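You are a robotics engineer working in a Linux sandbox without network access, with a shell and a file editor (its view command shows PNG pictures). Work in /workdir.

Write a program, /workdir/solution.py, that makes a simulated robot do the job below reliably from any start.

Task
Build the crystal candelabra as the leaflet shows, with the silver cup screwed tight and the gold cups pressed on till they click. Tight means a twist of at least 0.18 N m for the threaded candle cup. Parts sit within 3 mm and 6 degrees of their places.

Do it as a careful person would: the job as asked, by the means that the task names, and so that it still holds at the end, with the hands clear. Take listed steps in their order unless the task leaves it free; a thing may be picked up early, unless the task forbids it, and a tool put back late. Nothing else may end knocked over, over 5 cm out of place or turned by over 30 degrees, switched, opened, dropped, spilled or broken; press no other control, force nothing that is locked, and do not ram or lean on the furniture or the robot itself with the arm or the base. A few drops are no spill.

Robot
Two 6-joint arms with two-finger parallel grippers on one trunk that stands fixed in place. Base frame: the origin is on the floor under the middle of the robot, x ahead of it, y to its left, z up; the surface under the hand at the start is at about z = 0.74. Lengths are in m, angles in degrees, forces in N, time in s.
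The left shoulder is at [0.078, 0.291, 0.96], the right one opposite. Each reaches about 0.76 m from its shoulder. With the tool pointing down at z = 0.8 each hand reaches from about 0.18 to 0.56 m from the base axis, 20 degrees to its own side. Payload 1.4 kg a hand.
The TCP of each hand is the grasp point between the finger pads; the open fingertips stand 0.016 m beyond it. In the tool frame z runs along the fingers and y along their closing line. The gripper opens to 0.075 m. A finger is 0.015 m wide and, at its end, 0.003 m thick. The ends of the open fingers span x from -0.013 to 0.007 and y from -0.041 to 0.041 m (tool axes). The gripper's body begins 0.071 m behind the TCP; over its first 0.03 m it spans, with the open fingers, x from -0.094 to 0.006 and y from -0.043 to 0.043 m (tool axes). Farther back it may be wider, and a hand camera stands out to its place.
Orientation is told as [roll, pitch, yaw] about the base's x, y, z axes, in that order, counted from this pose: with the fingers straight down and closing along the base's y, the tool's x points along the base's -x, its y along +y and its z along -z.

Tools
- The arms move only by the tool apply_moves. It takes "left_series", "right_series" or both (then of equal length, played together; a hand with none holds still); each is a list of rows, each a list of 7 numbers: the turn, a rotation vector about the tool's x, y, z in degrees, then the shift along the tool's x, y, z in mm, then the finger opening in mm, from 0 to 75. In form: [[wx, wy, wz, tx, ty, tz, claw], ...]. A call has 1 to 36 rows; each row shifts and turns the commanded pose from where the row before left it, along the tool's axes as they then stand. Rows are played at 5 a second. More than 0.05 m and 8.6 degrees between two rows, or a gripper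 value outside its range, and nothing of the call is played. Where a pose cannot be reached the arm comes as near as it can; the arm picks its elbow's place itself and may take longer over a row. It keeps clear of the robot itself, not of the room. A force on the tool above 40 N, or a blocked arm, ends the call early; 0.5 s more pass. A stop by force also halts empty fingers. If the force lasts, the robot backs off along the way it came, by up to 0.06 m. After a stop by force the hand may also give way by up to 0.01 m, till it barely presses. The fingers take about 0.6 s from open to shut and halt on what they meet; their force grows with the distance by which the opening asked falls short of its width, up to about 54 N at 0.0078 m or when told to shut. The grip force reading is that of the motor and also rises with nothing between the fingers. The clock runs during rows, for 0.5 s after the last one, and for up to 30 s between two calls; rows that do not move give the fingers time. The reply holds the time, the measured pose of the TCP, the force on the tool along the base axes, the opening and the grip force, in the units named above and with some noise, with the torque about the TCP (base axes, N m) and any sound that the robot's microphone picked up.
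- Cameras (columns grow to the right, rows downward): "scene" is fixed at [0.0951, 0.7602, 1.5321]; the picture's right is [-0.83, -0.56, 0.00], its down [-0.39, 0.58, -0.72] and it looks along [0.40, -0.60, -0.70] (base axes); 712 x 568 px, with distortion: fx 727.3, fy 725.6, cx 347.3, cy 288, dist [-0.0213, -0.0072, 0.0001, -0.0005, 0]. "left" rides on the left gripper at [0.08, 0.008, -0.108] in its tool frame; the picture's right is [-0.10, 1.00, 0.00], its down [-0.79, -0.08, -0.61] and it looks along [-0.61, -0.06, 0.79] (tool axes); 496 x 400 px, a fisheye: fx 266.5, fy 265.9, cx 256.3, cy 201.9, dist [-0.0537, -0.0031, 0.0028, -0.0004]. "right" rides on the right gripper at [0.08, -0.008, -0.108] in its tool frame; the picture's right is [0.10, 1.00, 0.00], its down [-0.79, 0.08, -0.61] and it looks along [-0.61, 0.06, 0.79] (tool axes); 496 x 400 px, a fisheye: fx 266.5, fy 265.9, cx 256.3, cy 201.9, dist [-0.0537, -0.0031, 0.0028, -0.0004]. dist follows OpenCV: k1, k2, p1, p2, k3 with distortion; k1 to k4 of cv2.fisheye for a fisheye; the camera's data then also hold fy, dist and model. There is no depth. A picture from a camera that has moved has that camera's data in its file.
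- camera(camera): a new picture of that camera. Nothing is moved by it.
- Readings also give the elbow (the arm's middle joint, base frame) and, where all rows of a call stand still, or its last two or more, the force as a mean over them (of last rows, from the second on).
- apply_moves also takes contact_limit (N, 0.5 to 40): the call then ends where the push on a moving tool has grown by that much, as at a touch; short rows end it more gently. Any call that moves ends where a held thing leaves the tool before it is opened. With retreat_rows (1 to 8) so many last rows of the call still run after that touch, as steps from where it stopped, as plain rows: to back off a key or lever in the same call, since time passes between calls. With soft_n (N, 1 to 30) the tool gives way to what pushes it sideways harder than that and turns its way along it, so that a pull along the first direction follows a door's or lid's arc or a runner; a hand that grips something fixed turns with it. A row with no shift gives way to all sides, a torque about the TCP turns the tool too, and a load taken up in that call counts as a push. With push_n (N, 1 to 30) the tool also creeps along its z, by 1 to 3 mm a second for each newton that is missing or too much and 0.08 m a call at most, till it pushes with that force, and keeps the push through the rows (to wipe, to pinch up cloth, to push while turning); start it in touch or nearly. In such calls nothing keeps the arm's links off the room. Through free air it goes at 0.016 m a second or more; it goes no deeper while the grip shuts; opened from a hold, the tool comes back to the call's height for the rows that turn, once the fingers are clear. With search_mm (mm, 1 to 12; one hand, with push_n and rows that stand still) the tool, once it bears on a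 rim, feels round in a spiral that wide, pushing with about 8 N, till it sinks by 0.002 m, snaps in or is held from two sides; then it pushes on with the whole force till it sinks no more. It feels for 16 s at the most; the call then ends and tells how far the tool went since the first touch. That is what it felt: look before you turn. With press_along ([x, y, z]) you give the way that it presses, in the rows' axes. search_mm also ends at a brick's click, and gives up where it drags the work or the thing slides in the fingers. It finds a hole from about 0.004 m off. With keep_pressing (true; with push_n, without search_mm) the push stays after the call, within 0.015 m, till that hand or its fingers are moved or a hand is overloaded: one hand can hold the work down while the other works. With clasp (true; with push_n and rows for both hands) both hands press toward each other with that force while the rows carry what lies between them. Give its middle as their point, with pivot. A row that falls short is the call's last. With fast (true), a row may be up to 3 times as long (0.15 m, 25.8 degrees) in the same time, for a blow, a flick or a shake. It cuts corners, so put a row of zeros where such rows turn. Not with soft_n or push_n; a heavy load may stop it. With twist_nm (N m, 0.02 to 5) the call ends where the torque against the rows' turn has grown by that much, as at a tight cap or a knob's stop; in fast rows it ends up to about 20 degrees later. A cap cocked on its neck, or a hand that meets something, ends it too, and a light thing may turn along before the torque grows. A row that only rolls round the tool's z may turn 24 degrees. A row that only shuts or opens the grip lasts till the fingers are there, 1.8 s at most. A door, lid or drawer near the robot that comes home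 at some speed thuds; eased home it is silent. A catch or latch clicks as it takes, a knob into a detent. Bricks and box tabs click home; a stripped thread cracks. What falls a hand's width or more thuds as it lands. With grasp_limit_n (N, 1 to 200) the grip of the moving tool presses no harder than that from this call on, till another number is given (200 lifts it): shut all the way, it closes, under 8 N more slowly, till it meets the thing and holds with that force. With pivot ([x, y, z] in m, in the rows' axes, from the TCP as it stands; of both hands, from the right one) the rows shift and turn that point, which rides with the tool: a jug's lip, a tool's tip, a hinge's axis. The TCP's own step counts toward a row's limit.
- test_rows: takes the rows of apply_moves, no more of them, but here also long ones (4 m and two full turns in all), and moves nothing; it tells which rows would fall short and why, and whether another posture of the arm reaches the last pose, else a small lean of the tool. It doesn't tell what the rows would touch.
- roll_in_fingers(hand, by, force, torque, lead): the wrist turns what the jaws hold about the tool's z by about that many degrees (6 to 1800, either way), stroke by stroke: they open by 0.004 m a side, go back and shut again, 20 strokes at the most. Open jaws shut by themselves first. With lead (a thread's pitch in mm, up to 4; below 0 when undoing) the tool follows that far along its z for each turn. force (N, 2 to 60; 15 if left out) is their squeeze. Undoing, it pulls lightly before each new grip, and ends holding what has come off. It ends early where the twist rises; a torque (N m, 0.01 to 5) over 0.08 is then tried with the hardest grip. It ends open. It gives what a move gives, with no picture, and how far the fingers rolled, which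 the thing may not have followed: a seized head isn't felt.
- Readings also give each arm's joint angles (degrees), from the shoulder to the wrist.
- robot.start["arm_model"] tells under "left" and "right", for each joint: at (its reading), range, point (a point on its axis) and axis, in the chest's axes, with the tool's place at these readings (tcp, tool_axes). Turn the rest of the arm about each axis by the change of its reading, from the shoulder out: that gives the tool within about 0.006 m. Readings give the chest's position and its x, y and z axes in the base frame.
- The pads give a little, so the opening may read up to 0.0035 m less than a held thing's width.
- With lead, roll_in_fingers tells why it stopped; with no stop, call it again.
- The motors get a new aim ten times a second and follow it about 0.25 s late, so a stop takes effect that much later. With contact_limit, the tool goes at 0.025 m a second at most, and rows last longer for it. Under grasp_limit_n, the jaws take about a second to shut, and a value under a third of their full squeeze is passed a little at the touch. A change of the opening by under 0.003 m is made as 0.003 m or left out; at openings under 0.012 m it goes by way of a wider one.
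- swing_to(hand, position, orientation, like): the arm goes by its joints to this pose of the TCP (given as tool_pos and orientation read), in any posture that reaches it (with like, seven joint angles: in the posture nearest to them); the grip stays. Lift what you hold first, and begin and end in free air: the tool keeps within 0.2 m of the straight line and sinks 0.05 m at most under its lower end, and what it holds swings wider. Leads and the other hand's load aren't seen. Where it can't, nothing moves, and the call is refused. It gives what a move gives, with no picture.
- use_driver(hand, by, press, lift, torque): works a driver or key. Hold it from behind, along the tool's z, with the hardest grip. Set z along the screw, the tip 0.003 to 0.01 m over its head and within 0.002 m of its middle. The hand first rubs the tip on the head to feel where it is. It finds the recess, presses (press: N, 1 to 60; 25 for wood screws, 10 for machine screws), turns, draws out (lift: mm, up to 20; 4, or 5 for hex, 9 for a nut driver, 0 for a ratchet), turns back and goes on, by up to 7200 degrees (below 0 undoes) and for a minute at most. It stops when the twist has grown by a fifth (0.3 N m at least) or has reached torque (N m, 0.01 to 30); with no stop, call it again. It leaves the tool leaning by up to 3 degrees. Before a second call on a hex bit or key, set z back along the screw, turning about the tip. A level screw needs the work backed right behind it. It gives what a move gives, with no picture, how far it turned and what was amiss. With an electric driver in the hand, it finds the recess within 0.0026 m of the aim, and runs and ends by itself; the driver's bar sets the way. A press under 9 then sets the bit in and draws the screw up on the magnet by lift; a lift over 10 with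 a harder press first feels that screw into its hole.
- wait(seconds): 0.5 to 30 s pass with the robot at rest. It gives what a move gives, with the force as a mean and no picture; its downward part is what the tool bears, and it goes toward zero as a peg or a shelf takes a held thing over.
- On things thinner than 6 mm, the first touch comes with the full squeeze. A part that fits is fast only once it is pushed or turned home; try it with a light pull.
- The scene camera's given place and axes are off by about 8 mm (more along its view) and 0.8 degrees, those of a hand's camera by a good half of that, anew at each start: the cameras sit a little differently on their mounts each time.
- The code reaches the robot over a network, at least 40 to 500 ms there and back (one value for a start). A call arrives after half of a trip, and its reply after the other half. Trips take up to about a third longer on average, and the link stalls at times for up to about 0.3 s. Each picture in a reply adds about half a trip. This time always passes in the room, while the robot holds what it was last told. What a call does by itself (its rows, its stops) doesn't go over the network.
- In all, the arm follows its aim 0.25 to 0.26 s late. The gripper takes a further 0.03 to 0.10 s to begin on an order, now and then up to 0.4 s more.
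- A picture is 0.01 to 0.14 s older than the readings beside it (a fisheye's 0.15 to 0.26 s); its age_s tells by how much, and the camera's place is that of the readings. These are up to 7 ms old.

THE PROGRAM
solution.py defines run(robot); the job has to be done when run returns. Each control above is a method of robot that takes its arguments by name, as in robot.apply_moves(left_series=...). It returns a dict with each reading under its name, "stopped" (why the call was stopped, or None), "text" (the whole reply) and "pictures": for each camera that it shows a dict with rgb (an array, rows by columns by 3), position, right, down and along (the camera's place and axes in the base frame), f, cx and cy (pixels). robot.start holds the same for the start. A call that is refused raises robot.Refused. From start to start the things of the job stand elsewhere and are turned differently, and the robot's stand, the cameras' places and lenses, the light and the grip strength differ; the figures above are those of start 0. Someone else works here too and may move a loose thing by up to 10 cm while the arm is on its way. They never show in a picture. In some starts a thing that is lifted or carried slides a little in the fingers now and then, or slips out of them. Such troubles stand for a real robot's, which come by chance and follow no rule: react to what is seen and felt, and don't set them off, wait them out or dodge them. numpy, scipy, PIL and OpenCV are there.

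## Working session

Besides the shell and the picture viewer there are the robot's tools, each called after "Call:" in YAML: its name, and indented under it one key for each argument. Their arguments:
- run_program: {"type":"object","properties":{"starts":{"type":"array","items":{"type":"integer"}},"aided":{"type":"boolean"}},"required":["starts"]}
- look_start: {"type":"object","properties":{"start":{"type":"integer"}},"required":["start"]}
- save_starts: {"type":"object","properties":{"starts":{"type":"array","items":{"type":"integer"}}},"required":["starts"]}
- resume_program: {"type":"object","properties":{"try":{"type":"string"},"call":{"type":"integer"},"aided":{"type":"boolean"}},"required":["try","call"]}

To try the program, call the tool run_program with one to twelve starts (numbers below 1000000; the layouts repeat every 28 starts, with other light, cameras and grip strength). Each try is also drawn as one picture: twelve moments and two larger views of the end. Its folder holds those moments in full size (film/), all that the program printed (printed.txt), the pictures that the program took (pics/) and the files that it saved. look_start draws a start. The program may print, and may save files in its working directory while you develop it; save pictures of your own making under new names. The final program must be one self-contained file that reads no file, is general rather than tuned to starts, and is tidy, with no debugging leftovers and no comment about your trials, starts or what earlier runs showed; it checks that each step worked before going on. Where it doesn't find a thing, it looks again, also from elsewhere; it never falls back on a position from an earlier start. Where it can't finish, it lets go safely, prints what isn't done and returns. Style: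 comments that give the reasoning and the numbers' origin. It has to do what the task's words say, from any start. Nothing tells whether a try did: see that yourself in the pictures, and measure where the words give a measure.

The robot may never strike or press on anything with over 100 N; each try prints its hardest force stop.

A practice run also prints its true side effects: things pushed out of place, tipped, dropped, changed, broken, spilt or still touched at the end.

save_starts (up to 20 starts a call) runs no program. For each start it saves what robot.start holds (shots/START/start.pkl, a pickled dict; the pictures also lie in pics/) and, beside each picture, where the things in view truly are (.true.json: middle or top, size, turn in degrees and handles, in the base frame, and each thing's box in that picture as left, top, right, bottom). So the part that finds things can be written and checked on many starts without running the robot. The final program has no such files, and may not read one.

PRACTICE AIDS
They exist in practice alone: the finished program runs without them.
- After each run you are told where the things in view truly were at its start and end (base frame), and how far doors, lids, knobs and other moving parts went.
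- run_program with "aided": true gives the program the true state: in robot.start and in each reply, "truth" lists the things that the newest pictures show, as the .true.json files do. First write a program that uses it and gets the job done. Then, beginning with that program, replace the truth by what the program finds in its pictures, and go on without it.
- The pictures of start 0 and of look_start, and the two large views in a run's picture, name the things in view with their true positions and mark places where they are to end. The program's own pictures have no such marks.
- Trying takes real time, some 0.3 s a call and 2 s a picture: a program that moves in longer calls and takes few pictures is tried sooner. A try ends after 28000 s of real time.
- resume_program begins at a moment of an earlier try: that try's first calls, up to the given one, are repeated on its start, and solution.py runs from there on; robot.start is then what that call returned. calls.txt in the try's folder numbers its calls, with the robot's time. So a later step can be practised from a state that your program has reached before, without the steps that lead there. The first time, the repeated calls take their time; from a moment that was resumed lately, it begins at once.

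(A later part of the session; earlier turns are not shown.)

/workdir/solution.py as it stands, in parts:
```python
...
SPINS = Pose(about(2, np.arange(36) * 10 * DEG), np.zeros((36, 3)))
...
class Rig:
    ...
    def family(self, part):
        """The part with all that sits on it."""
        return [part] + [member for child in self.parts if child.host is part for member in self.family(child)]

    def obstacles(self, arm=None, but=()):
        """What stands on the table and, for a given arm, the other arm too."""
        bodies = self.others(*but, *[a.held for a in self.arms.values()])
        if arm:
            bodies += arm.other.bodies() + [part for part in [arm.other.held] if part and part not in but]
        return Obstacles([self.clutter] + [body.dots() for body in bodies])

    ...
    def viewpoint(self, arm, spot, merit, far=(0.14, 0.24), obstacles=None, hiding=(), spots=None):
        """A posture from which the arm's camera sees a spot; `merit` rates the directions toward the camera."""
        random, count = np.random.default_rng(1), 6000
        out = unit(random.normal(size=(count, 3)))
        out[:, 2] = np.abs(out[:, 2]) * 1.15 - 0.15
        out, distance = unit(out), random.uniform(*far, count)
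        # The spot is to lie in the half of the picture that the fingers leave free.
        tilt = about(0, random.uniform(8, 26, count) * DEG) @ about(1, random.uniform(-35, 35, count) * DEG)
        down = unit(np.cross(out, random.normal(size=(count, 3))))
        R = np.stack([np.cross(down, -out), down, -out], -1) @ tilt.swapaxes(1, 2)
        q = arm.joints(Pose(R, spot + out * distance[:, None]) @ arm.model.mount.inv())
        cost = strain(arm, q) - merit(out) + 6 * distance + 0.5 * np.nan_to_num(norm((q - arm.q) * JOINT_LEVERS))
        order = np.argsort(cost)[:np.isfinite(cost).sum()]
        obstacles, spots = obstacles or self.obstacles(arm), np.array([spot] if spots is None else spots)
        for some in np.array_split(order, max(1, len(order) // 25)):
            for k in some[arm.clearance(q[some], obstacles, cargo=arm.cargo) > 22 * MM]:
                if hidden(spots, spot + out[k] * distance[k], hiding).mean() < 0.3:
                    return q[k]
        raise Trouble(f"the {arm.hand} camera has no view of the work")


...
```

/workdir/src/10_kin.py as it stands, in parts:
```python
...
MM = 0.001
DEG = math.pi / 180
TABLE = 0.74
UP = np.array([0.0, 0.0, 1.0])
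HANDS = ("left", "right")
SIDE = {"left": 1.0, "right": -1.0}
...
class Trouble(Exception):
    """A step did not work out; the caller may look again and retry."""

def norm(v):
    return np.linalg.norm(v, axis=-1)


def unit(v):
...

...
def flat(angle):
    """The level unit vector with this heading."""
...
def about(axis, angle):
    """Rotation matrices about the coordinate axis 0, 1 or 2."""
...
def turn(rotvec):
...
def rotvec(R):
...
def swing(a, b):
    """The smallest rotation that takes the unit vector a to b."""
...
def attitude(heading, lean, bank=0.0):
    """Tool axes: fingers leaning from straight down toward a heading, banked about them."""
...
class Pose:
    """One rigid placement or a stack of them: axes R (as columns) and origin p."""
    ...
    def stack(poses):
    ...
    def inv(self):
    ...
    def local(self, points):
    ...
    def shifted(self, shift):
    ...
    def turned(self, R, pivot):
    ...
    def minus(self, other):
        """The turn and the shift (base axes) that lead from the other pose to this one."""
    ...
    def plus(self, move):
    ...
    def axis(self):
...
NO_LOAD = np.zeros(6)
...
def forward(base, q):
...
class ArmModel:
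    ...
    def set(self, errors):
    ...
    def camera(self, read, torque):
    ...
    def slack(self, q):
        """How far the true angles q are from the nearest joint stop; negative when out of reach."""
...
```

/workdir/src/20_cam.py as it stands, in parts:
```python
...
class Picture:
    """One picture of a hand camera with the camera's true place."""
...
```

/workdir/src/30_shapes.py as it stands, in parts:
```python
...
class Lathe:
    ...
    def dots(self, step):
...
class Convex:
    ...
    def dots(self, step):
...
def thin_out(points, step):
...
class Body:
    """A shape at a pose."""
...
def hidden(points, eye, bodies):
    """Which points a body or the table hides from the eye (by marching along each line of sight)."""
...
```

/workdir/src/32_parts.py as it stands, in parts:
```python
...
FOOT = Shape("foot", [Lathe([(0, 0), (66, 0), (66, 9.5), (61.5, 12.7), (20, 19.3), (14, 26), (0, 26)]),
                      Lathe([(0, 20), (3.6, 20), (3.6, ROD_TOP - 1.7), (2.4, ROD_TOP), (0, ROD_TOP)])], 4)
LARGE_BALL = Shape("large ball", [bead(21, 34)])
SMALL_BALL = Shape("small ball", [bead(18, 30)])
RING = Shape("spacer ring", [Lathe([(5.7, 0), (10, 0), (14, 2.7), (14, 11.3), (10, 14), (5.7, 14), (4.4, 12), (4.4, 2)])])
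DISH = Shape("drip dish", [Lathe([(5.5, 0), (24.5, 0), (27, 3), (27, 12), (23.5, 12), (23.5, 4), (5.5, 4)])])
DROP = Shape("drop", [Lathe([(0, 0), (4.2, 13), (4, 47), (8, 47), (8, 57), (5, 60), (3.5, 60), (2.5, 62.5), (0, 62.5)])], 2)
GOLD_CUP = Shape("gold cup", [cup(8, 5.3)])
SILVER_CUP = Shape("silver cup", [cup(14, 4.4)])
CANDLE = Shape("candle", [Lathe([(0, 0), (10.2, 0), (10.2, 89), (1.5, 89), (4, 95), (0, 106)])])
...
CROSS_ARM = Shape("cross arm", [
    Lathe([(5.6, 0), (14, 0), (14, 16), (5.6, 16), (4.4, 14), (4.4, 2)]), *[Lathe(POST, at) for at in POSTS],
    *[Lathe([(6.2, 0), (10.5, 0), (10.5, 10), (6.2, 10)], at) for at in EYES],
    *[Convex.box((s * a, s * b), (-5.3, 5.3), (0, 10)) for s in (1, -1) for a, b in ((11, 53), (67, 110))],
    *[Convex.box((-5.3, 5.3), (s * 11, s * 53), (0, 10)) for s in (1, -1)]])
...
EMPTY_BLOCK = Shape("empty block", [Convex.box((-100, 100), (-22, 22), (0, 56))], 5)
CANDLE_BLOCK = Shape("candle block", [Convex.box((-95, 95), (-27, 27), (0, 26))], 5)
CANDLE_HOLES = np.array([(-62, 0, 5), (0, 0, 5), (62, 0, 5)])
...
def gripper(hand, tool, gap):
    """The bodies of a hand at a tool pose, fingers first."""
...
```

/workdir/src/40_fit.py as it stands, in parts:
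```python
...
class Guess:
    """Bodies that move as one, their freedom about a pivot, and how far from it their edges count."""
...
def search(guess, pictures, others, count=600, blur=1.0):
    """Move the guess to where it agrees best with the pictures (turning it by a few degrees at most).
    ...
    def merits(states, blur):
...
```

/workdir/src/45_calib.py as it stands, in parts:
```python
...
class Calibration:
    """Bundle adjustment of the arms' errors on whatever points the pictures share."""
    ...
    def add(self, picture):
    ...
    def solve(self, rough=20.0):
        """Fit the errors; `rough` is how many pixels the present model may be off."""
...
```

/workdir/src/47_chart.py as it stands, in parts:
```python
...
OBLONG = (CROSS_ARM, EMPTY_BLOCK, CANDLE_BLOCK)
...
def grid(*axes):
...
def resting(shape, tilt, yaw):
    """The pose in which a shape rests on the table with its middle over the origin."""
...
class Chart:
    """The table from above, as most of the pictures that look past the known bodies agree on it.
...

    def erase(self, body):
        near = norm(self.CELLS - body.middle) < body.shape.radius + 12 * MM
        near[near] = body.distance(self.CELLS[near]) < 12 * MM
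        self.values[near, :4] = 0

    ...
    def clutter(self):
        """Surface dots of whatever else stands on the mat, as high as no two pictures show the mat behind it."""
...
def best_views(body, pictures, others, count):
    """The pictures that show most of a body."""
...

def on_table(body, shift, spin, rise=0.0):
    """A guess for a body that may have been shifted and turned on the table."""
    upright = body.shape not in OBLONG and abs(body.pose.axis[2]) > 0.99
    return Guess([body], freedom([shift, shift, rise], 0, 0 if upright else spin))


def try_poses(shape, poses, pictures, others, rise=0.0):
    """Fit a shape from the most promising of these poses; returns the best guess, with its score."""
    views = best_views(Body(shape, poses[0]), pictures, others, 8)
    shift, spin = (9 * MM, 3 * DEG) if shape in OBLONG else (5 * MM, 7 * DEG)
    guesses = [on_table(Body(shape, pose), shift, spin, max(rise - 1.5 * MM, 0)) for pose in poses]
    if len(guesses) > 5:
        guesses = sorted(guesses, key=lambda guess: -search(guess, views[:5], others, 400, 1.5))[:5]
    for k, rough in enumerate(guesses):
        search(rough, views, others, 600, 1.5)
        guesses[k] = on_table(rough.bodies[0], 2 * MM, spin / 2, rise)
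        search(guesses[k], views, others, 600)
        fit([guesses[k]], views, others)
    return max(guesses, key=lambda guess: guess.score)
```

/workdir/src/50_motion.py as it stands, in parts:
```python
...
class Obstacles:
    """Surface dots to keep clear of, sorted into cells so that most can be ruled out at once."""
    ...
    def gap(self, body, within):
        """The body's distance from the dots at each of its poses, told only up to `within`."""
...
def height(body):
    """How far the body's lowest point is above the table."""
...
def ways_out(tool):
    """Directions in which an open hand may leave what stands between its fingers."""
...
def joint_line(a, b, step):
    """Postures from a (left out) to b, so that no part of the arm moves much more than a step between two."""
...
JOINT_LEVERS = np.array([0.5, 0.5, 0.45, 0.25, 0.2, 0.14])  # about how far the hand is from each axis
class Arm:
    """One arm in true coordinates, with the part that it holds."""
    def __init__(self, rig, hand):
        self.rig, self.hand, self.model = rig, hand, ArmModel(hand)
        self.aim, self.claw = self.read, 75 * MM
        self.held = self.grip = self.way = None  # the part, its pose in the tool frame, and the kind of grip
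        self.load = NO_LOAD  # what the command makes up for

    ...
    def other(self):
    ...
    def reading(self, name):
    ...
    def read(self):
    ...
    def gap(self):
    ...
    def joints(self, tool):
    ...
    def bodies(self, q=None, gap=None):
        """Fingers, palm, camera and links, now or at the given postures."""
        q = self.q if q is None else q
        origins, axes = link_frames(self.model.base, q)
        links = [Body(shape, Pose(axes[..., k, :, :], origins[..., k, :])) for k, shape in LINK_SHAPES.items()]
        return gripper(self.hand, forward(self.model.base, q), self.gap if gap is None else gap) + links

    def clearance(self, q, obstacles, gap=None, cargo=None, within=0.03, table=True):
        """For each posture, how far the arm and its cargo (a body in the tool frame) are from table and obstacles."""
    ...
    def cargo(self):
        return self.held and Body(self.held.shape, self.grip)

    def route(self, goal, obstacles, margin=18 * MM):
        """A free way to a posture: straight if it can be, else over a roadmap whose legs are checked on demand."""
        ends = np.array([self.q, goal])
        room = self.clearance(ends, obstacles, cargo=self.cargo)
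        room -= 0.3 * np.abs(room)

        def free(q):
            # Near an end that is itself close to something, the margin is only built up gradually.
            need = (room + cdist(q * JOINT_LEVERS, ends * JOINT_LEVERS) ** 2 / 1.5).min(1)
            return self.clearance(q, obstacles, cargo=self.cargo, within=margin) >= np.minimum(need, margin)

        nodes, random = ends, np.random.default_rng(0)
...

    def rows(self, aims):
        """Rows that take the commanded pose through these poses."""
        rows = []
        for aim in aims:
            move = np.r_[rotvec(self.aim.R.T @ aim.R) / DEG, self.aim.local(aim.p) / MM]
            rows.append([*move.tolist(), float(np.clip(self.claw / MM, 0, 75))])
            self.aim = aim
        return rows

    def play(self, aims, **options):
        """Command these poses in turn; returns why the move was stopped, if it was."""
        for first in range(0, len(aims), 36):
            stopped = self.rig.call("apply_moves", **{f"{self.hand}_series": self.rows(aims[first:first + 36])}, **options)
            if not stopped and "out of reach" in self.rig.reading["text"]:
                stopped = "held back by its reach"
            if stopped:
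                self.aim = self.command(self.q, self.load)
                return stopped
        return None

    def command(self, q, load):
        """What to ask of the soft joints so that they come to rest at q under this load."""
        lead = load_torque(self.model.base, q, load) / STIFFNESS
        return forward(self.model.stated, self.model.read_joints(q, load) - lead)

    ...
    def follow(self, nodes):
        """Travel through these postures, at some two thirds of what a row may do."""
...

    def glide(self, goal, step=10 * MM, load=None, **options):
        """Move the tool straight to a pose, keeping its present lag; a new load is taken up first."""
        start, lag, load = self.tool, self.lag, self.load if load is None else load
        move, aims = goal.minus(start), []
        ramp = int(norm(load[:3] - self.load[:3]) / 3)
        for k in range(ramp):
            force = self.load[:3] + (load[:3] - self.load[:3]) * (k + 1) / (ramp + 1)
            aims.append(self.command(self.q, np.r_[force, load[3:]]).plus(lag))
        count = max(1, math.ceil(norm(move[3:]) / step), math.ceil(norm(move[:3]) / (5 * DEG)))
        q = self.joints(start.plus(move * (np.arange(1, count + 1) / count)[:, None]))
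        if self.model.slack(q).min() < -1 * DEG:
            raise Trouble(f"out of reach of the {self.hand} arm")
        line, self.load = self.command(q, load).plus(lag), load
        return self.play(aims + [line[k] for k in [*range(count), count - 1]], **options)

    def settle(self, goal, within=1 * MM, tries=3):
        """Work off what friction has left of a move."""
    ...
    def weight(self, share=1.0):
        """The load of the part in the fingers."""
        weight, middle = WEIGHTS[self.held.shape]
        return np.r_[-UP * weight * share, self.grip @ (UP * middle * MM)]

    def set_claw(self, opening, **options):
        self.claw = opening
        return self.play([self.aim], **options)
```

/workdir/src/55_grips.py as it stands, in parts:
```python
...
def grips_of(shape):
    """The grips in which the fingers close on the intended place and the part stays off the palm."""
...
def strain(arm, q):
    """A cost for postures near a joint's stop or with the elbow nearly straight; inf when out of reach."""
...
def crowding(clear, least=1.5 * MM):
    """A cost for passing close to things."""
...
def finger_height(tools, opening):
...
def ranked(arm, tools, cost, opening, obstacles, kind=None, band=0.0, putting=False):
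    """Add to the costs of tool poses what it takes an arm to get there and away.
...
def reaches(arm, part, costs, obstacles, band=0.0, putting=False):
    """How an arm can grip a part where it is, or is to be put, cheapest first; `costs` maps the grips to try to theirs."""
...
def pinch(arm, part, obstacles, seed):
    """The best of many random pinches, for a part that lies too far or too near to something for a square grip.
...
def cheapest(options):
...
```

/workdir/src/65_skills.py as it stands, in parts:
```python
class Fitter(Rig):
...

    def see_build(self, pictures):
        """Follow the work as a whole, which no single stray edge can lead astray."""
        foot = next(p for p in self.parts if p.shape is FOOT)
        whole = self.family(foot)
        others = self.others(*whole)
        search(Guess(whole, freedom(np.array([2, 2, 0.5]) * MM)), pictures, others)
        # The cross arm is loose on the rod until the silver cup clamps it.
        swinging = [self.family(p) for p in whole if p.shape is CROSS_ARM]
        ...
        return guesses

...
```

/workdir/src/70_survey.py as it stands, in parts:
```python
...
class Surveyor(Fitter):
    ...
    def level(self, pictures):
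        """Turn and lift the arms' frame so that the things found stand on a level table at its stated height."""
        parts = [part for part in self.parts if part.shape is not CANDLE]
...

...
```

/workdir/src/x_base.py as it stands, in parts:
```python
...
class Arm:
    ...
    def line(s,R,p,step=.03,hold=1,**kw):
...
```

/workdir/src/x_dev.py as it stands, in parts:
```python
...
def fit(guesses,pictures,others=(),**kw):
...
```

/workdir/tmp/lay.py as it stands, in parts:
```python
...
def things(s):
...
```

```bash
cd /workdir; mkdir -p old/src_ctx6; cp src/*.py old/src_ctx6/; rm src/65_skills.py src/70_survey.py
python3 - <<'E'
import re
p='src/50_motion.py';s=open(p).read()
s=s.replace('''        self.held = self.grip = self.way = None  # the part, its pose in the tool frame, and the kind of grip
''','''        # The part in the fingers, its pose in the tool frame, the grip that was meant, and the gap that it gave.
        self.held = self.in_hand = self.grip = self.width = None
''')
s=s.replace('''        return gripper(self.hand, forward(self.model.base, q), self.gap if gap is None else gap) + links
''','''        gap = gap if gap is not None else self.gap if self.held else self.claw
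        return gripper(self.hand, forward(self.model.base, q), gap) + links
''')
s=s.replace('''        return self.held and Body(self.held.shape, self.grip)
''','''        return self.held and Body(self.held.shape, self.in_hand)

    def has_room(self, q, obstacles, margin):
        """Whether the arm can take all of these postures, and keeps a margin from things in them."""
        q = q.reshape(-1, 6)
        return self.model.slack(q).min() > 1 * DEG and self.clearance(q, obstacles, cargo=self.cargo).min() > margin
''')
s=s.replace('''        ends = np.array([self.q, goal])
        room =''','''        if self.model.slack(goal) < -0.5 * DEG:
            raise Trouble(f"out of reach of the {self.hand} arm")
        ends = np.array([self.q, goal])
        room =''')
a=s.index('    def rows(self, aims):');b=s.index('    def command(self, q, load):')
s=s[:a]+'''    def rows(self, aims):
        """Rows that take the commanded pose through these poses."""
        return [[*np.r_[rotvec(last.R.T @ aim.R) / DEG, last.local(aim.p) / MM].tolist(), float(np.clip(self.claw / MM, 0, 75))]
                for last, aim in zip([self.aim] + aims, aims)]

    def play(self, aims, **options):
        """Command these poses in turn; returns why the move was stopped, if it was."""
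        for some in (aims[first:first + 36] for first in range(0, len(aims), 36)):
            stopped = self.rig.call("apply_moves", **{f"{self.hand}_series": self.rows(some)}, **options)
            if not stopped and "out of reach" in self.rig.reading["text"]:
                stopped = "held back by its reach"
            self.aim = self.command(self.q, self.load) if stopped else some[-1]
            if stopped and self.held:
                self.rig.call("wait", seconds=1)  # if the part is gone, the fingers shut meanwhile
            self.rig.check_hands()
            if stopped:
                return stopped
        return None

'''+s[b:]
s=s.replace('''    def glide(self, goal, step=10 * MM, load=None, **options):
        """Move the tool straight to a pose, keeping its present lag; a new load is taken up first."""
        start, lag, load = self.tool, self.lag, self.load if load is None else load
        move, aims = goal.minus(start), []
''','''    def line(self, start, goal, step=10 * MM):
        """Postures on the straight line from one tool pose (left out) to another."""
        move = goal.minus(start)
        count = max(1, math.ceil(norm(move[3:]) / step), math.ceil(norm(move[:3]) / (5 * DEG)))
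        return self.joints(start.plus(move * (np.arange(1, count + 1) / count)[:, None]))

    def glide(self, goal, step=10 * MM, load=None):
        """Move the tool straight to a pose, keeping its present lag; a new load is taken up first."""
        lag, load, aims = self.lag, self.load if load is None else load, []
''')
s=s.replace('''        count = max(1, math.ceil(norm(move[3:]) / step), math.ceil(norm(move[:3]) / (5 * DEG)))
        q = self.joints(start.plus(move * (np.arange(1, count + 1) / count)[:, None]))
        if self''','''        q = self.line(self.tool, goal, step)
        if self''')
s=s.replace('''        return self.play(aims + [line[k] for k in [*range(count), count - 1]], **options)
''','''        return self.play(aims + [line[k] for k in [*range(len(q)), -1]])
''')
s=s.replace("self.grip @ (UP * middle * MM)","self.in_hand @ (UP * middle * MM)")
s=s.replace('''    def set_claw(self''','''    def relax(self):
        """Stop pressing on whatever the hand touches."""
        self.aim = self.command(self.q, self.load)

    def set_claw(self''')
open(p,'w').write(s)
p='src/10_kin.py';s=open(p).read()
s=s.replace('''def norm(v):''','''class Slip(Trouble):
    """A part has left the fingers."""


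def norm(v):''')
open(p,'w').write(s)
p='src/47_chart.py';s=open(p).read()
s=s.replace('''def on_table(body, shift, spin, rise=0.0):
    """A guess for a body that may have been shifted and turned on the table."""
    upright = body.shape not in OBLONG and abs(body.pose.axis[2]) > 0.99
    return Guess([body], freedom''','''def on_table(bodies, shift, spin, rise=0.0):
    """A guess for a body that, with all that it bears, may have been shifted and turned on the table."""
    upright = bodies[0].shape not in OBLONG and abs(bodies[0].pose.axis[2]) > 0.99
    return Guess(bodies, freedom''')
s=s.replace("on_table(Body(shape, pose), shift","on_table([Body(shape, pose)], shift").replace("on_table(rough.bodies[0], 2","on_table(rough.bodies, 2")
open(p,'w').write(s)
E
cat > src/60_rig.py <<'E'


# ======================================================================================
# The robot with what it knows of the table
# ======================================================================================

class Part(Body):
    """A thing of the kit."""

    def __init__(self, shape, pose=None, host=None):
        super().__init__(shape, pose)
        self.host, self.built = host, False  # the thing that bears it, and whether it is in its final place
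        self.score = 0.35  # how well its edges showed when it was found
        self.home = None  # the pose and the host that it had before it was taken or missed
        self.riders = []  # while it is lost: what it bears, and where

    def __str__(self):
        return self.shape.name


class Rig:
    """The two arms, the things whose places are known, and those that are lost."""

    def __init__(self, robot):
        self.robot, self.reading = robot, robot.start
        self.arms = {hand: Arm(self, hand) for hand in HANDS}
        self.parts, self.lost, self.clutter, self.heard = [], [], np.zeros((0, 3)), ""

    def call(self, control, **arguments):
        try:
            self.reading = getattr(self.robot, control)(**arguments)
        except self.robot.Refused as refusal:
            raise Trouble(f"a move was refused ({refusal})") from refusal
        self.heard += str(self.reading.get("heard", ""))
        return self.reading["stopped"]

    def check_hands(self):
        """Carry the held parts along with the hands; fingers that have shut have lost theirs."""
        for arm in self.arms.values():
            if part := arm.held:
                part.pose = arm.tool @ arm.in_hand
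                if arm.gap < 3 * MM:
                    arm.held = None
                    self.lose(part)
                    raise Slip(f"the {part} slipped out of the {arm.hand} hand")

    def picture(self, arm):
        data = self.robot.camera(camera=arm.hand)["pictures"][arm.hand]
        return Picture(data, arm.model, arm.gap, arm.other.bodies(), arm.load)

    def others(self, *parts):
        return [part for part in self.parts if part not in parts]

    def family(self, part):
        """The part with all that sits on it."""
        return [part] + [member for child in self.parts if child.host is part for member in self.family(child)]

    def lose(self, part):
        family = self.family(part)
        part.riders = [(rider, part.pose.inv() @ rider.pose) for rider in family[1:]]
        self.parts, self.lost = self.others(*family), self.lost + [part]

    def regain(self, part, pose, host=None):
        part.pose, part.host = pose, host
        for rider, place in part.riders:
            rider.pose = pose @ place
        self.parts += [part] + [rider for rider, _ in part.riders]
        self.lost.remove(part)
        self.clutter = self.clutter[part.distance(self.clutter) > 15 * MM]

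    def obstacles(self, arm=None, but=(), more=()):
        """What stands on the table and, for a given arm, the other arm too."""
        bodies = self.others(*but, *[a.held for a in self.arms.values()]) + list(more)
        if arm:
            bodies += arm.other.bodies() + [part for part in [arm.other.held] if part and part not in but]
        return Obstacles([self.clutter] + [body.dots() for body in bodies])

    def park(self, arm):
        side = SIDE[arm.hand]
        rest = arm.joints(Pose(attitude(10 * DEG * side, 25 * DEG), [0.33, 0.38 * side, 1.03]))
        if np.abs(arm.q - rest).max() > 3 * DEG:
            arm.follow(arm.route(rest, self.obstacles(arm)))

    def make_way(self, arm, postures):
        """The other arm steps aside if it is in the way of these postures."""
        near = Obstacles([body.dots() for body in arm.other.bodies()])
        if not arm.other.held and min(near.gap(body, 0.03).min() for body in arm.bodies(postures)) < 0.02:
            self.park(arm.other)

    def travel(self, arm, q):
        if np.isfinite(q).all():
            self.make_way(arm, joint_line(arm.q, q, 0.03))
        arm.follow(arm.route(q, self.obstacles(arm)))

    def viewpoint(self, arm, spot, merit, far, hiding=(), spots=None):
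        """A posture from which the arm's camera sees a spot; `merit` rates the directions toward the camera."""
        random, count = np.random.default_rng(1), 6000
        out = unit(random.normal(size=(count, 3)))
        out[:, 2] = np.abs(out[:, 2]) * 1.15 - 0.15
        out, distance = unit(out), random.uniform(*far, count)
        # The spot is to lie in the half of the picture that the fingers leave free.
        tilt = about(0, random.uniform(8, 26, count) * DEG) @ about(1, random.uniform(-35, 35, count) * DEG)
        down = unit(np.cross(out, random.normal(size=(count, 3))))
        R = np.stack([np.cross(down, -out), down, -out], -1) @ tilt.swapaxes(1, 2)
        q = arm.joints(Pose(R, spot + out * distance[:, None]) @ arm.model.mount.inv())
        cost = strain(arm, q) - merit(out) + 6 * distance + 0.5 * np.nan_to_num(norm((q - arm.q) * JOINT_LEVERS))
        order = np.argsort(cost)[:np.isfinite(cost).sum()]
        obstacles, spots = self.obstacles(arm), np.array([spot] if spots is None else spots)
        for some in (order[first:first + 25] for first in range(0, len(order), 25)):
            for k in some[arm.clearance(q[some], obstacles, cargo=arm.cargo) > 22 * MM]:
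                if hidden(spots, spot + out[k] * distance[k], hiding).mean() < 0.3:
                    return q[k]
        raise Trouble(f"the {arm.hand} camera has no view of the work")
E
cat > src/62_survey.py <<'E'


# ======================================================================================
# Taking stock of the table, and looking again for what is missed
# ======================================================================================

# Postures of the left arm (degrees; the right one mirrors them) from which its camera covers its half
# of the table. They were picked to tell as much as can be about the arm's errors, with the hand above
# z = 0.95 (the rod ends at 0.91) and short of the leaflet.
SURVEY = np.array([(-9, -10, 25, 68, 3, -22), (-34, 19, -6, 78, 33, -92), (-30, 33, -30, 72, 14, -106),
                   (8, 49, -48, 67, -1, -110), (-25, 5, 16, 79, -25, -101), (-40, 5, 25, 10, 15, -60),
                   (29, 28, -20, 77, 3, -39), (-4, 22, -10, 78, 0, -26), (-19, 18, -7, 62, 3, 20),
                   (-27, 30, -25, 77, -1, 37), (-45, 12, 5, 30, -5, 10), (-7, 17, 4, 78, 24, 65), (2, 27, -20, 78, 0, 60),
                   (-29, 51, -52, 48, -2, 110), (1, 42, -38, 56, -1, 110),
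                   (33, 28, -22, 70, -23, 89), (37, 7, 10, 65, -36, 77), (41, -33, 41, 59, -23, 46),
                   (30, -15, 45, 10, -45, 50)]) * DEG
# What lies on the table, large things first, and the tilts (degrees) in which each can rest, the usual one first.
LARGE = {FOOT: 1, CROSS_ARM: 1, EMPTY_BLOCK: 1, CANDLE_BLOCK: 1}
SMALL = {SMALL_BALL: 1, LARGE_BALL: 2, DISH: 3, DROP: 4, RING: 1, GOLD_CUP: 2, SILVER_CUP: 1}
RESTS = {FOOT: (0,), CROSS_ARM: (0,), EMPTY_BLOCK: (0,), CANDLE_BLOCK: (0,), DISH: (0, 180), SMALL_BALL: (0, 81, 47),
         LARGE_BALL: (0, 75, 43), DROP: (84.5,), RING: (0, 90), GOLD_CUP: (90, 0, 180), SILVER_CUP: (90, 0, 180),
         CANDLE: (90, 0)}
# A find's merit is the score of its fit, with some credit for its colours. The right thing gets 0.2 to 0.8,
# a wrong one seldom over 0.15; a likely find is only accepted from close by.
SURE, LIKELY = 0.22, 0.14


class Surveyor(Rig):
    """Finds things."""

    def look_round(self):
        """Pictures of the whole table."""
        pictures = []
        for arm in self.arms.values():
            self.park(arm.other)
            arm.claw = 75 * MM
            for posture in SURVEY * np.where([1, 0, 0, 0, 1, 1], SIDE[arm.hand], 1):
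                if not self.parts or arm.has_room(posture, self.obstacles(arm), 20 * MM):
                    self.travel(arm, posture)
                    pictures.append(self.picture(arm))
        self.park(arm)
        return pictures

    def look_at(self, spot):
        """Steep pictures of a spot on the table from three sides."""
        arm, pictures = self.arms["left" if spot[1] > 0 else "right"], []
        self.park(arm.other)
        for heading in np.array([-60, 180, 60]) * DEG:
            wish = unit(UP + 0.45 * flat(heading))
            self.travel(arm, self.viewpoint(arm, spot * [1, 1, 0] + UP * TABLE, lambda out: 12 * out @ wish, (0.21, 0.3)))
            pictures.append(self.picture(arm))
        return pictures

    def confirm(self, part, pictures):
        """Fit a resting part again where it was; False if the pictures show that it is not there."""
        family = self.family(part)
        guess, others = on_table(family, 3 * MM, 4 * DEG), self.others(*family)
        search(guess, pictures, others, 800, 1.5)
        fit([guess], pictures, others)
        shown, there = guess.seen > 70 * len(pictures), guess.score > 0.45 * min(part.score, 0.45)
        if not (shown and there):
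            guess.set(0 * guess.state)
        return there or not shown

    def miss(self, part):
        part.home = part.pose, part.host
        self.lose(part)

    def find(self, chart, shape, tilts, least, rise=0.0):
        """Put lost things of a shape where the chart shows them; returns the spots that stay in doubt, with their merits."""
        wanted, finds, doubts = [part for part in self.lost if part.shape is shape], [], []
        seeds = [seed for tilt in tilts if wanted for seed in chart.seeds(shape, tilt, len(wanted) + 3)]
        seeds.sort(key=lambda seed: -seed[0])
        for strength, poses in seeds:
            enough = sum(merit > SURE for merit, _ in finds) >= len(wanted) * len(tilts) + (shape in OBLONG)
            if not enough and strength > 0.5 * seeds[0][0]:
                guess = try_poses(shape, poses, chart.pictures, self.parts, rise)
                if len(tilts) > 1 or all(norm(guess.centre - known.centre) > 5 * MM for _, known in finds):
                    finds.append((guess.score + 0.3 * (min(strength, 0.8) - 0.6), guess))
        for merit, guess in sorted(finds, key=lambda find: -find[0]):
            body = guess.bodies[0]
            if wanted and all(part.distance(body.dots()).min() > -2.5 * MM for part in self.parts):
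                if merit > least:
                    wanted[0].score = guess.score
                    self.regain(wanted.pop(0), body.pose)
                    chart.erase(body)
                else:
                    doubts.append((merit, body.middle))
        return doubts if wanted else []

    def seek(self, pictures, least):
        """Look for all that is lost in these pictures, however it may lie; returns the spots in doubt."""
        chart, doubts = Chart(pictures, self.parts), []
        for part in self.parts:
            chart.erase(part, 3 * MM)
        for shape in RESTS:
            doubts += self.find(chart, shape, RESTS[shape], least)
        return [spot for _, spot in sorted(doubts, key=lambda doubt: -doubt[0])[:3]]

    def look_near(self, spot):
        """See what has changed round a spot."""
        pictures = self.look_at(spot)
        for part in [part for part in self.lost if part.home]:
            self.regain(part, *part.home)
            if self.confirm(part, pictures) and norm((part.middle - spot)[:2]) < 0.12:
                part.score *= 0.7  # it shows less well from the hand than was thought
            else:
                self.lose(part)
        for part in [part for part in self.parts if not part.host and norm((part.middle - spot)[:2]) < 0.12]:
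            if not self.confirm(part, pictures):
                self.miss(part)
        self.seek(pictures, LIKELY)

    def restock(self, spots, thorough=True):
        """Find what is lost: round these spots, then all over the table, then where a small part may hide."""
        for spot in spots:
            if self.lost:
                self.look_near(spot)
        if self.lost and thorough:
            self.restock(self.seek(self.look_round(), SURE) + self.nooks(), False)

    def nooks(self):
        return [part.pose @ (end * part.shape.hull.max(0) * [1.2, 0, 0])
                for part in self.parts if part.shape in (EMPTY_BLOCK, CANDLE_BLOCK, FOOT) for end in (1, -1)]

    def level(self, pictures):
        """Turn and lift the arms' frame so that the things found stand on a level table at its stated height."""
        parts = [part for part in self.parts if not part.host]
        if not parts:
            raise Trouble("nothing of the kit is to be seen")
        places, heights = np.array([part.middle for part in parts]), np.array([height(part) for part in parts])
        middle = places.mean(0)
        slopes = np.c_[places[:, 1] - middle[1], middle[0] - places[:, 0], np.ones(len(parts))]
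        *tilt, lift = np.linalg.solve(slopes.T @ slopes + np.diag([0.003, 0.003, 0]), -slopes.T @ heights)
        move = Pose(np.eye(3), np.zeros(3)).turned(turn(np.r_[tilt, 0]), middle).shifted(UP * lift)
        for arm in self.arms.values():
            base = move @ arm.model.base
            arm.model.set(np.r_[arm.model.errors[:18], rotvec(base.R), base.p - arm.model.stated.p])
        for picture in pictures:
            picture.camera, picture.tool = move @ picture.camera, move @ picture.tool
            picture.others = [Body(body.shape, move @ body.pose) for body in picture.others]
        for part in self.parts:
            part.pose = part.pose.shifted(move @ part.middle - part.middle)

    def take_stock(self, pictures):
        """Find the kit, and what else is in the way; returns the spots in doubt."""
        self.lost = [Part(shape) for shape, count in {**LARGE, **SMALL}.items() for _ in range(count)]
        block = next(part for part in self.lost if part.shape is CANDLE_BLOCK)
        block.riders = [(Part(CANDLE, host=block), Pose(np.eye(3), hole * MM)) for hole in CANDLE_HOLES]
        doubts = []
        for shapes, rise in ((LARGE, 4 * MM), (SMALL, 1.5 * MM)):
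            chart = Chart(pictures, self.parts)
            for shape in shapes:
                doubts += self.find(chart, shape, RESTS[shape][:1], SURE, rise)
            self.level(pictures)
        for part in self.parts:
            part.pose = part.pose.shifted(UP * (CANDLE_HOLES[0, 2] * MM * bool(part.host) - height(part)))
            guess, others = on_table([part], 1.5 * MM, 2 * DEG), self.others(part)
            fit([guess], best_views(part, pictures, others, 8), others)
            part.score = guess.score
        chart = Chart(pictures, self.parts)
        for part in self.parts:
            chart.erase(part)
        self.clutter = chart.clutter()
        return [spot for _, spot in sorted(doubts, key=lambda doubt: -doubt[0])[:3]]

    def survey(self):
        """Calibrate both arms on pictures of the whole table, and find the kit in them."""
        # Until the table has been seen, anything may stand on it as high as the rod, or as the leaflet at the back.
        across = np.arange(-0.75, 0.75, 0.015)
        self.clutter = np.r_[grid(np.arange(0.2, 0.71, 0.015), across, [0.915]).reshape(-1, 3),
                             grid([0.70], across, np.arange(0.93, 1.1, 0.015)).reshape(-1, 3)]
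        pictures, calibration = self.look_round(), Calibration({hand: arm.model for hand, arm in self.arms.items()})
        for picture in pictures:
            calibration.add(picture)
        calibration.solve()
        doubts = self.take_stock(pictures)
        self.restock(doubts + self.nooks(), False)
E
python3 - <<'E'
p='/workdir/src/47_chart.py';s=open(p).read()
s=s.replace('''    def erase(self, body):
        near = norm(self.CELLS - body.middle) < body.shape.radius + 12 * MM
        near[near] = body.distance(self.CELLS[near]) < 12 * MM
''','''    def erase(self, body, margin=12 * MM):
        near = norm(self.CELLS - body.middle) < body.shape.radius + margin
        near[near] = body.distance(self.CELLS[near]) < margin
''')
open(p,'w').write(s)
E
cat tmp/worlds/{13,24,25,3,7}.txt
```

```text
foot ['0.58/0.70']
cross arm ['0.54/0.58']
empty block ['0.78/0.63', '0.26/0.62']
candle block ['0.71/0.73', '0.29/0.52']
small ball ['0.44/0.83']
large ball ['0.36/0.70', '0.38/0.67']
drip dish ['0.10/0.73', '0.59/0.70', '0.57/0.68', '0.54/0.67']
drop ['0.30/0.71', '0.31/0.69', '0.29/0.69', '0.34/0.67']
spacer ring ['0.16/0.65', '0.15/0.49', '0.15/0.40']
gold cup ['0.41/0.58', '0.37/0.41']
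silver cup ['0.31/0.64']
spacer ring ['0.15/0.40', '0.20/0.28', '0.16/0.21']
foot ['0.65/0.74']
cross arm ['0.54/0.50', '0.16/0.25', '0.13/0.25']
empty block ['0.72/0.64', '0.27/0.59']
candle block ['0.61/0.68', '0.34/0.55']
small ball ['0.41/0.77']
large ball ['0.30/0.79', '0.35/0.66']
drip dish ['0.09/0.69', '0.44/0.68', '0.37/0.67', '0.40/0.62']
drop ['0.27/0.71', '0.31/0.69', '0.26/0.66', '0.23/0.66', '0.17/0.58']
spacer ring ['0.39/0.74']
gold cup ['0.27/0.54', '0.25/0.42']
silver cup ['0.20/0.66', '0.17/0.49', '0.09/0.47', '0.15/0.42']
drop ['0.23/0.66', '0.17/0.58']
gold cup ['0.25/0.42']
silver cup ['0.20/0.66', '0.17/0.49', '0.09/0.47', '0.15/0.42']
foot ['0.55/0.73']
cross arm ['0.49/0.57']
empty block ['0.74/0.62', '0.26/0.56']
candle block ['0.70/0.69', '0.39/0.56']
small ball ['0.40/0.78']
large ball ['0.36/0.70', '0.42/0.65']
drip dish ['0.52/0.75', '0.49/0.69', '0.09/0.68', '0.49/0.63']
drop ['0.30/0.66', '0.23/0.66', '0.36/0.63']
spacer ring ['0.42/0.69']
gold cup ['0.36/0.59', '0.39/0.53']
silver cup ['0.29/0.69']
drop ['0.23/0.66']
foot ['0.46/0.73']
cross arm ['0.55/0.57']
empty block ['0.80/0.63', '0.22/0.59', '0.50/0.39']
candle block ['0.61/0.71', '0.37/0.43']
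small ball ['0.46/0.83']
large ball ['0.41/0.76', '0.42/0.70']
drip dish ['0.10/0.78', '0.41/0.70', '0.44/0.65', '0.10/0.58', '0.47/0.58']
drop ['0.38/0.68', '0.28/0.68', '0.40/0.64', '0.35/0.63']
spacer ring ['0.40/0.71']
gold cup ['0.27/0.59', '0.35/0.53']
silver cup ['0.25/0.66']
foot ['0.54/0.61']
cross arm ['0.54/0.65']
empty block ['0.85/0.63', '0.21/0.59', '0.53/0.37']
candle block ['0.68/0.74', '0.44/0.46']
small ball ['0.46/0.82']
large ball ['0.12/0.69', '0.34/0.66', '0.43/0.58']
drip dish ['0.09/0.70', '0.54/0.70', '0.50/0.68', '0.52/0.63']
drop ['0.33/0.70', '0.32/0.69', '0.30/0.68', '0.34/0.65']
spacer ring ['0.14/0.74', '0.47/0.71']
gold cup ['0.37/0.62', '0.37/0.50']
silver cup ['0.30/0.67']
```

```bash
cd /workdir; python3 - <<'E'
p='/workdir/src/62_survey.py';s=open(p).read()
s=s.replace('''    def find(self, chart, shape, tilts, least, rise=0.0):''','''    def find(self, chart, shape, tilts, rise=0.0):''')
s=s.replace('''                if merit > least:
''','''                close = sum(norm(picture.camera.p - body.middle) < 0.33 for picture in chart.pictures) == len(chart.pictures)
                if merit > (LIKELY if close else SURE):
''')
s=s.replace("def seek(self, pictures, least):","def seek(self, pictures):").replace("self.find(chart, shape, RESTS[shape], least)","self.find(chart, shape, RESTS[shape])")
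s=s.replace("self.seek(pictures, LIKELY)","self.seek(pictures)").replace("self.seek(self.look_round(), SURE)","self.seek(self.look_round())").replace("RESTS[shape][:1], SURE, rise","RESTS[shape][:1], rise")
s=s.replace("close = sum(norm(picture.camera.p - body.middle) < 0.33 for picture in chart.pictures) == len(chart.pictures)","close = all(norm(picture.camera.p - body.middle) < 0.34 for picture in chart.pictures)")
open(p,'w').write(s)
E
cat > src/64_handle.py <<'E'


# ======================================================================================
# Taking parts, passing them from hand to hand and setting them down
# ======================================================================================

SQUEEZE = {FOOT: 60, CROSS_ARM: 60}  # N; 20 holds any of the light parts
SPARE_SPOTS = grid(np.arange(0.28, 0.58, 0.02), np.arange(-0.56, 0.57, 0.02), [0.0]).reshape(-1, 3)


def spun(angles):
    return Pose(about(2, angles), np.zeros(3))


def meetings(giver, tool, width, puts):
    """Ways for the other hand to take over a part that is held at `tool` (in the part's frame): cost, grip, tool pose."""
    hand, found = Obstacles([body.dots() for body in gripper(giver.hand, tool, width + 2 * MM)]), []
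    for put in puts[:24]:
        tools = spun(SPINS[::18] if put.part.shape is CROSS_ARM else SPINS) @ put.grip.tool
        path = Pose.stack([tools[k].shifted(-tools.axis[k] * back * MM) for k in range(len(tools.p)) for back in (0, 8, 18, 32)])
        gaps = [hand.gap(body, 20 * MM).reshape(-1, 4).min(1) for body in gripper(giver.other.hand, path, put.grip.width + 12 * MM)]
        costs = put.cost + 1.5 * crowding(np.minimum(np.minimum(*gaps[:2]), np.minimum(*gaps[2:]) - 10 * MM), 3 * MM)
        found += [(cost, put.grip, tools[k]) for k, cost in enumerate(costs) if np.isfinite(cost)]
    return sorted(found, key=lambda meeting: meeting[0])


class Handler(Surveyor):
    """Moves parts about."""

    def __init__(self, robot):
        super().__init__(robot)
        self.ghost = []  # the candelabra as it is going to stand

    def take(self, reach):
        """Pick a part up, looking on the way whether it is still there and where just."""
        arm, part, planned = reach.arm, reach.part, reach.part.pose
        gripped = reach.tool @ reach.grip.spot

        def tool(offset):
            return reach.tool.shifted(part.pose @ planned.local(gripped) - gripped + UP * reach.lift + offset)

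        arm.claw, lookout = reach.opening, reach.way + UP * 60 * MM
        for offset in [lookout, reach.way][not arm.has_room(arm.joints(tool(lookout)), self.obstacles(), 8 * MM):]:
            self.travel(arm, arm.joints(tool(offset)))
            if not self.confirm(part, [self.picture(arm)]):
                self.miss(part.host or part)
                raise Trouble(f"the {part} is no longer where it was")
        if norm(part.middle - planned @ part.shape.middle) > 7 * MM or norm(part.pose.minus(planned)[:3]) > 9 * DEG:
            raise Trouble(f"the {part} does not lie quite as was thought")
        arm.settle(tool(reach.way / 2), 2 * MM, 1)
        arm.glide(tool(0))
        arm.settle(tool(0), 1.2 * MM)
        for share in np.linspace(0, 1, 1 + math.ceil(reach.lift / (1.5 * MM)))[1:]:
            arm.claw = reach.opening + (reach.grip.width - reach.opening) * share
            arm.glide(tool(-UP * reach.lift * share))
        part.home = part.pose, part.host
        if not self.close_on(arm, part, reach.grip):
            self.lose(part)
            raise Trouble(f"the fingers shut to {arm.gap / MM:.1f} mm on the {part}")
        part.host = None
        up = arm.tool.shifted(UP * 30 * MM)
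        arm.glide(up if arm.model.slack(arm.joints(up)) > 0 else arm.tool.shifted(reach.way), load=arm.weight())

    def close_on(self, arm, part, grip):
        """Shut the fingers; True if they hold the part as was meant."""
        arm.set_claw(0, grasp_limit_n=SQUEEZE.get(part.shape, 20))
        if not (-4 * MM < arm.gap - grip.width < 2.5 * MM if grip.square else arm.gap > 4 * MM):
            return False
        held = arm.tool.inv() @ part.pose
        if arm.gap < grip.width + 10 * MM:
            # The pads square the part up and centre it.
            y, place = np.eye(3)[1], held @ grip.place
            across = held.R @ grip.tool.R[:, 1] if part.shape is CROSS_ARM else unit(y - held.axis * held.axis[1])
            if part.shape is CROSS_ARM:
                place = min([held @ (grip.place * [s, s, 1]) for s in (1, -1)], key=norm)
            held = held.turned(swing(across * np.sign(across[1]), y), place).shifted(-y * place[1])
        arm.held, arm.in_hand, arm.grip, arm.width = part, held, grip, arm.gap
        self.check_hands()
        return True

    def held_guess(self, arm, loose=1.0):
        """The part in the fingers can slide between the pads and swivel about the closing line."""
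        sizes = np.r_[1 * DEG, 2 * DEG * loose, 1 * DEG, 1.5 * MM * loose, 0.7 * MM, 1.5 * MM * loose]
        return Guess([arm.held], np.kron(np.eye(2), arm.tool.R) * sizes, arm.tool @ arm.grip.spot)

    def see_held(self, arm, pictures):
        """Find how the part sits in the fingers; if it does not show where it should, it may have slid far."""
        part, others, finds = arm.held, self.others(arm.held), []
        for loose, count in ((1, 600), (4, 4000)):
            if not finds or finds[0][0] < 0.25:
                part.pose = arm.tool @ arm.in_hand
                search(self.held_guess(arm, loose), pictures, others, count)
                guess = self.held_guess(arm)
                fit([guess], pictures, others, play=0.3 if len(pictures) == 1 else 2)
                finds.append((guess.score - 0.015 * (loose - 1), part.pose))
        score, part.pose = max(finds, key=lambda find: find[0])
        arm.in_hand = arm.tool.inv() @ part.pose
        return score

    def let_go(self, arm):
        """Let what is under the part take its weight, and open the fingers."""
        if norm(arm.load[:3]) > 1:
            arm.glide(arm.tool, load=arm.weight(0))
        arm.held = None
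        arm.set_claw(min(arm.gap + 12 * MM, 75 * MM))

    def back_off(self, arm, far=35 * MM):
        """Draw the open hand out along whichever line leaves most room."""
        tool, obstacles = arm.tool, self.obstacles(arm)
        ways = ways_out(tool) * far
        q = arm.joints(tool.shifted(ways[:, None] * np.array([0.2, 0.45, 0.7, 1])[:, None]))
        reach, room = (arm.model.slack(q) > 0).all(1), np.full(len(ways), -1.0)
        room[reach] = np.log(np.maximum(arm.clearance(q[reach].reshape(-1, 6), obstacles), 1e-4) / 1e-4).reshape(-1, 4).sum(1)
        arm.glide(tool.shifted(ways[np.argmax(room)]), load=NO_LOAD)

    def hand_over(self, giver, puts):
        """Pass the held part to the other hand, which takes it with the grip of one of `puts`."""
        taker, part, random = giver.other, giver.held, np.random.default_rng(2)
        options = meetings(giver, giver.in_hand.inv(), giver.gap, puts)[:60]
        if not options:
            raise Trouble(f"no room for a second hand on the {part}")
        # Try the part in many places and attitudes in front of the chest; low ones are better, should it fall.
        count = 40000
        which, place = random.integers(len(options), size=count), random.uniform([0.3, -0.25, 0.84], [0.52, 0.25, 1.08], (count, 3))
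        tools = Pose(attitude((-SIDE[taker.hand] * 50 + random.normal(0, 40, count)) * DEG, random.uniform(0, 120, count) * DEG,
                              random.uniform(-120, 120, count) * DEG), place)
        qs = (taker.joints(tools), taker.joints(tools.shifted(-tools.axis * 32 * MM)),
              giver.joints(tools @ Pose.stack([tool for _, _, tool in options])[which].inv() @ giver.in_hand.inv()))
        cost = (np.array([cost for cost, _, _ in options])[which] + strain(taker, qs[0]) + strain(taker, qs[1])
                + strain(giver, qs[2]) + 4 * place[:, 2] + 0.1 * np.nan_to_num(qs[0][:, 4:] ** 2 + qs[2][:, 4:] ** 2).sum(1)
                + 0.5 * np.nan_to_num(norm((qs[2] - giver.q) * JOINT_LEVERS)))
        for built in self.parts:
            cost += 0.2 * built.built * (norm(place[:, :2] - built.middle[:2]) < 0.09)
        obstacles, order = self.obstacles(), np.argsort(cost)[:min(800, np.isfinite(cost).sum())]
        clear = np.minimum(taker.clearance(qs[1][order], obstacles), giver.clearance(qs[2][order], obstacles, cargo=giver.cargo))
        for k in order[clear > 25 * MM]:
            links = Obstacles([body.dots() for body in giver.bodies(qs[2][k])[4:]])
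            if taker.clearance(np.array([qs[0][k], qs[1][k]]), links).min() > 20 * MM:
                break
        else:
            raise Trouble(f"no place to hand the {part} over")
        _, grip, local = options[which[k]]
        self.travel(giver, qs[2][k])
        taker.claw, tool = grip.width + 12 * MM, part.pose @ local
        self.travel(taker, taker.joints(tool.shifted(-tool.axis * 32 * MM)))
        self.see_held(giver, [self.picture(giver), self.picture(taker)])
        tool = part.pose @ local
        taker.glide(tool.shifted(-tool.axis * 16 * MM))
        taker.glide(tool)
        taker.settle(tool, 1.2 * MM)
        if not self.close_on(taker, part, grip):
            raise Trouble(f"the second hand shut to {taker.gap / MM:.1f} mm on the {part}")
        giver.held = None
        giver.set_claw(giver.gap + 10 * MM)
        self.back_off(giver)
        taker.glide(taker.tool, load=taker.weight())
        self.see_held(taker, [self.picture(taker), self.picture(giver)])

    def carry(self, arm, tool):
        """Bring the held part to a pose just over the table: on a straight line and low if there is room."""
        obstacles = self.obstacles()
        for lift in np.array([0, 35, 60]) * MM:
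            corners = [arm.tool, arm.tool.shifted(UP * lift), tool.shifted(UP * (lift + 25 * MM))]
            q = np.concatenate([arm.line(a, b) for a, b in zip(corners, corners[1:])])
            if arm.has_room(q[len(q) // 10:], obstacles, 8 * MM) and arm.has_room(q, obstacles, 1.5 * MM):
                self.make_way(arm, q)
                for corner in corners[1 + (not lift):]:
                    arm.glide(corner, 20 * MM)
                break
        else:
            self.travel(arm, arm.joints(tool.shifted(UP * 30 * MM)))
        arm.glide(tool, 6 * MM)
        arm.settle(tool, 1.5 * MM, 2)

    def spot_costs(self, arm):
        """How well suited each spare spot is for the held part: in the open, in easy reach, not far to go."""
        bodies = self.others(arm.held) + self.ghost
        dots = thin_out(np.concatenate([self.clutter] + [body.dots() for body in bodies]), 12 * MM)
        # A leaning hand needs the more room beside a thing the taller that is.
        room = (cdist(SPARE_SPOTS[:, :2], dots[:, :2]) - np.minimum(0.6 * (dots[:, 2] - TABLE), 60 * MM)).min(1)
        room -= min(arm.held.shape.radius, 40 * MM)
        shoulder = np.hypot(SPARE_SPOTS[:, 0] - 0.06, np.abs(SPARE_SPOTS[:, 1]) - 0.3)
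        return (4 * np.maximum(1 - room / (50 * MM), 0) ** 2 + ((shoulder - 0.38) / 0.12) ** 2
                + 2 * norm((SPARE_SPOTS - arm.held.middle)[:, :2]))

    def set_down(self, arm, rests=None, site=None):
        """Put the held part on the table, at a site or a spare spot, resting in one of the given ways or as it can."""
        part, random, count = arm.held, np.random.default_rng(3), 20000
        if rests is None:
            rests = [resting(part.shape, tilt * DEG, 0) @ spun(spin) for tilt in RESTS[part.shape]
                     if tilt % 180 == 0 or tilt == RESTS[part.shape][0] for spin in (SPINS if tilt % 180 else [0])]
        spots, cost = (SPARE_SPOTS, self.spot_costs(arm)) if site is None else (np.array([site * [1, 1, 0]]), np.zeros(1))
        which = random.choice(np.argsort(cost)[:150], count)
        poses = Pose(about(2, random.uniform(0, 2 * math.pi, count)), spots[which])
        poses = poses @ Pose.stack(rests)[random.integers(len(rests), size=count)]
        tools, opening = poses @ arm.in_hand.inv(), np.full(count, min(arm.gap + 12 * MM, 75 * MM))
        lift = np.maximum(FLOOR - finger_height(tools, opening), 0.5 * MM)
        cost = cost[which] + (lift / (4 * MM)) ** 2 + 0.5 * np.nan_to_num(norm((arm.joints(tools) - arm.q) * JOINT_LEVERS))
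        obstacles, tools = self.obstacles(), tools.shifted(UP * lift[:, None])
        if site is None:
            some = np.argsort(cost + strain(arm, arm.joints(tools)))[:1500]
            cost[np.setdiff1d(np.arange(count), some)] = np.inf
            cost[some] += crowding(self.obstacles(more=self.ghost).gap(Body(part.shape, poses[some]), 20 * MM) - 11 * MM)
        best = ranked(arm, tools, cost, opening, obstacles, putting=True)
        if not best:
            raise Trouble(f"no room to set the {part} down")
        _, k, _ = best[0]
        self.carry(arm, tools[k])
        self.let_go(arm)
        part.pose = poses[k].shifted((part.middle - poses[k] @ part.shape.middle) * [1, 1, 0])
        self.back_off(arm)

    def fetch(self, part, attempt=0):
        """Move a part that lies awkwardly, or in the way, to a spare spot."""
        obstacles, arms = self.obstacles(), self.arms.values()
        reach = cheapest(reach for arm in arms for reach in
                         reaches(arm, part, {grip: grip.cost for grip in grips_of(part.shape)}, obstacles))
        if part.shape in PINCHES and (not reach or reach.cost > 2.5):
            near = min(arms, key=lambda arm: norm(arm.model.base.p - part.middle))
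            reach = cheapest([reach, pinch(near, part, obstacles, attempt)])
        if not reach:
            raise Trouble(f"no hand can get hold of the {part}")
        self.take(reach)
        # It is put down just as it lay, so it does not matter how exactly it sits in the fingers.
        pose, host = part.home
        lay = reach.arm.tool.shifted(UP * (reach.tool.p - reach.arm.tool.p)[2]) @ reach.arm.in_hand
        self.set_down(reach.arm, None if host else [lay.shifted((part.shape.middle - lay @ part.shape.middle) * [1, 1, 0])])
        self.miss(part)
        self.restock([part.middle])
E
```

```text
(no output)
```

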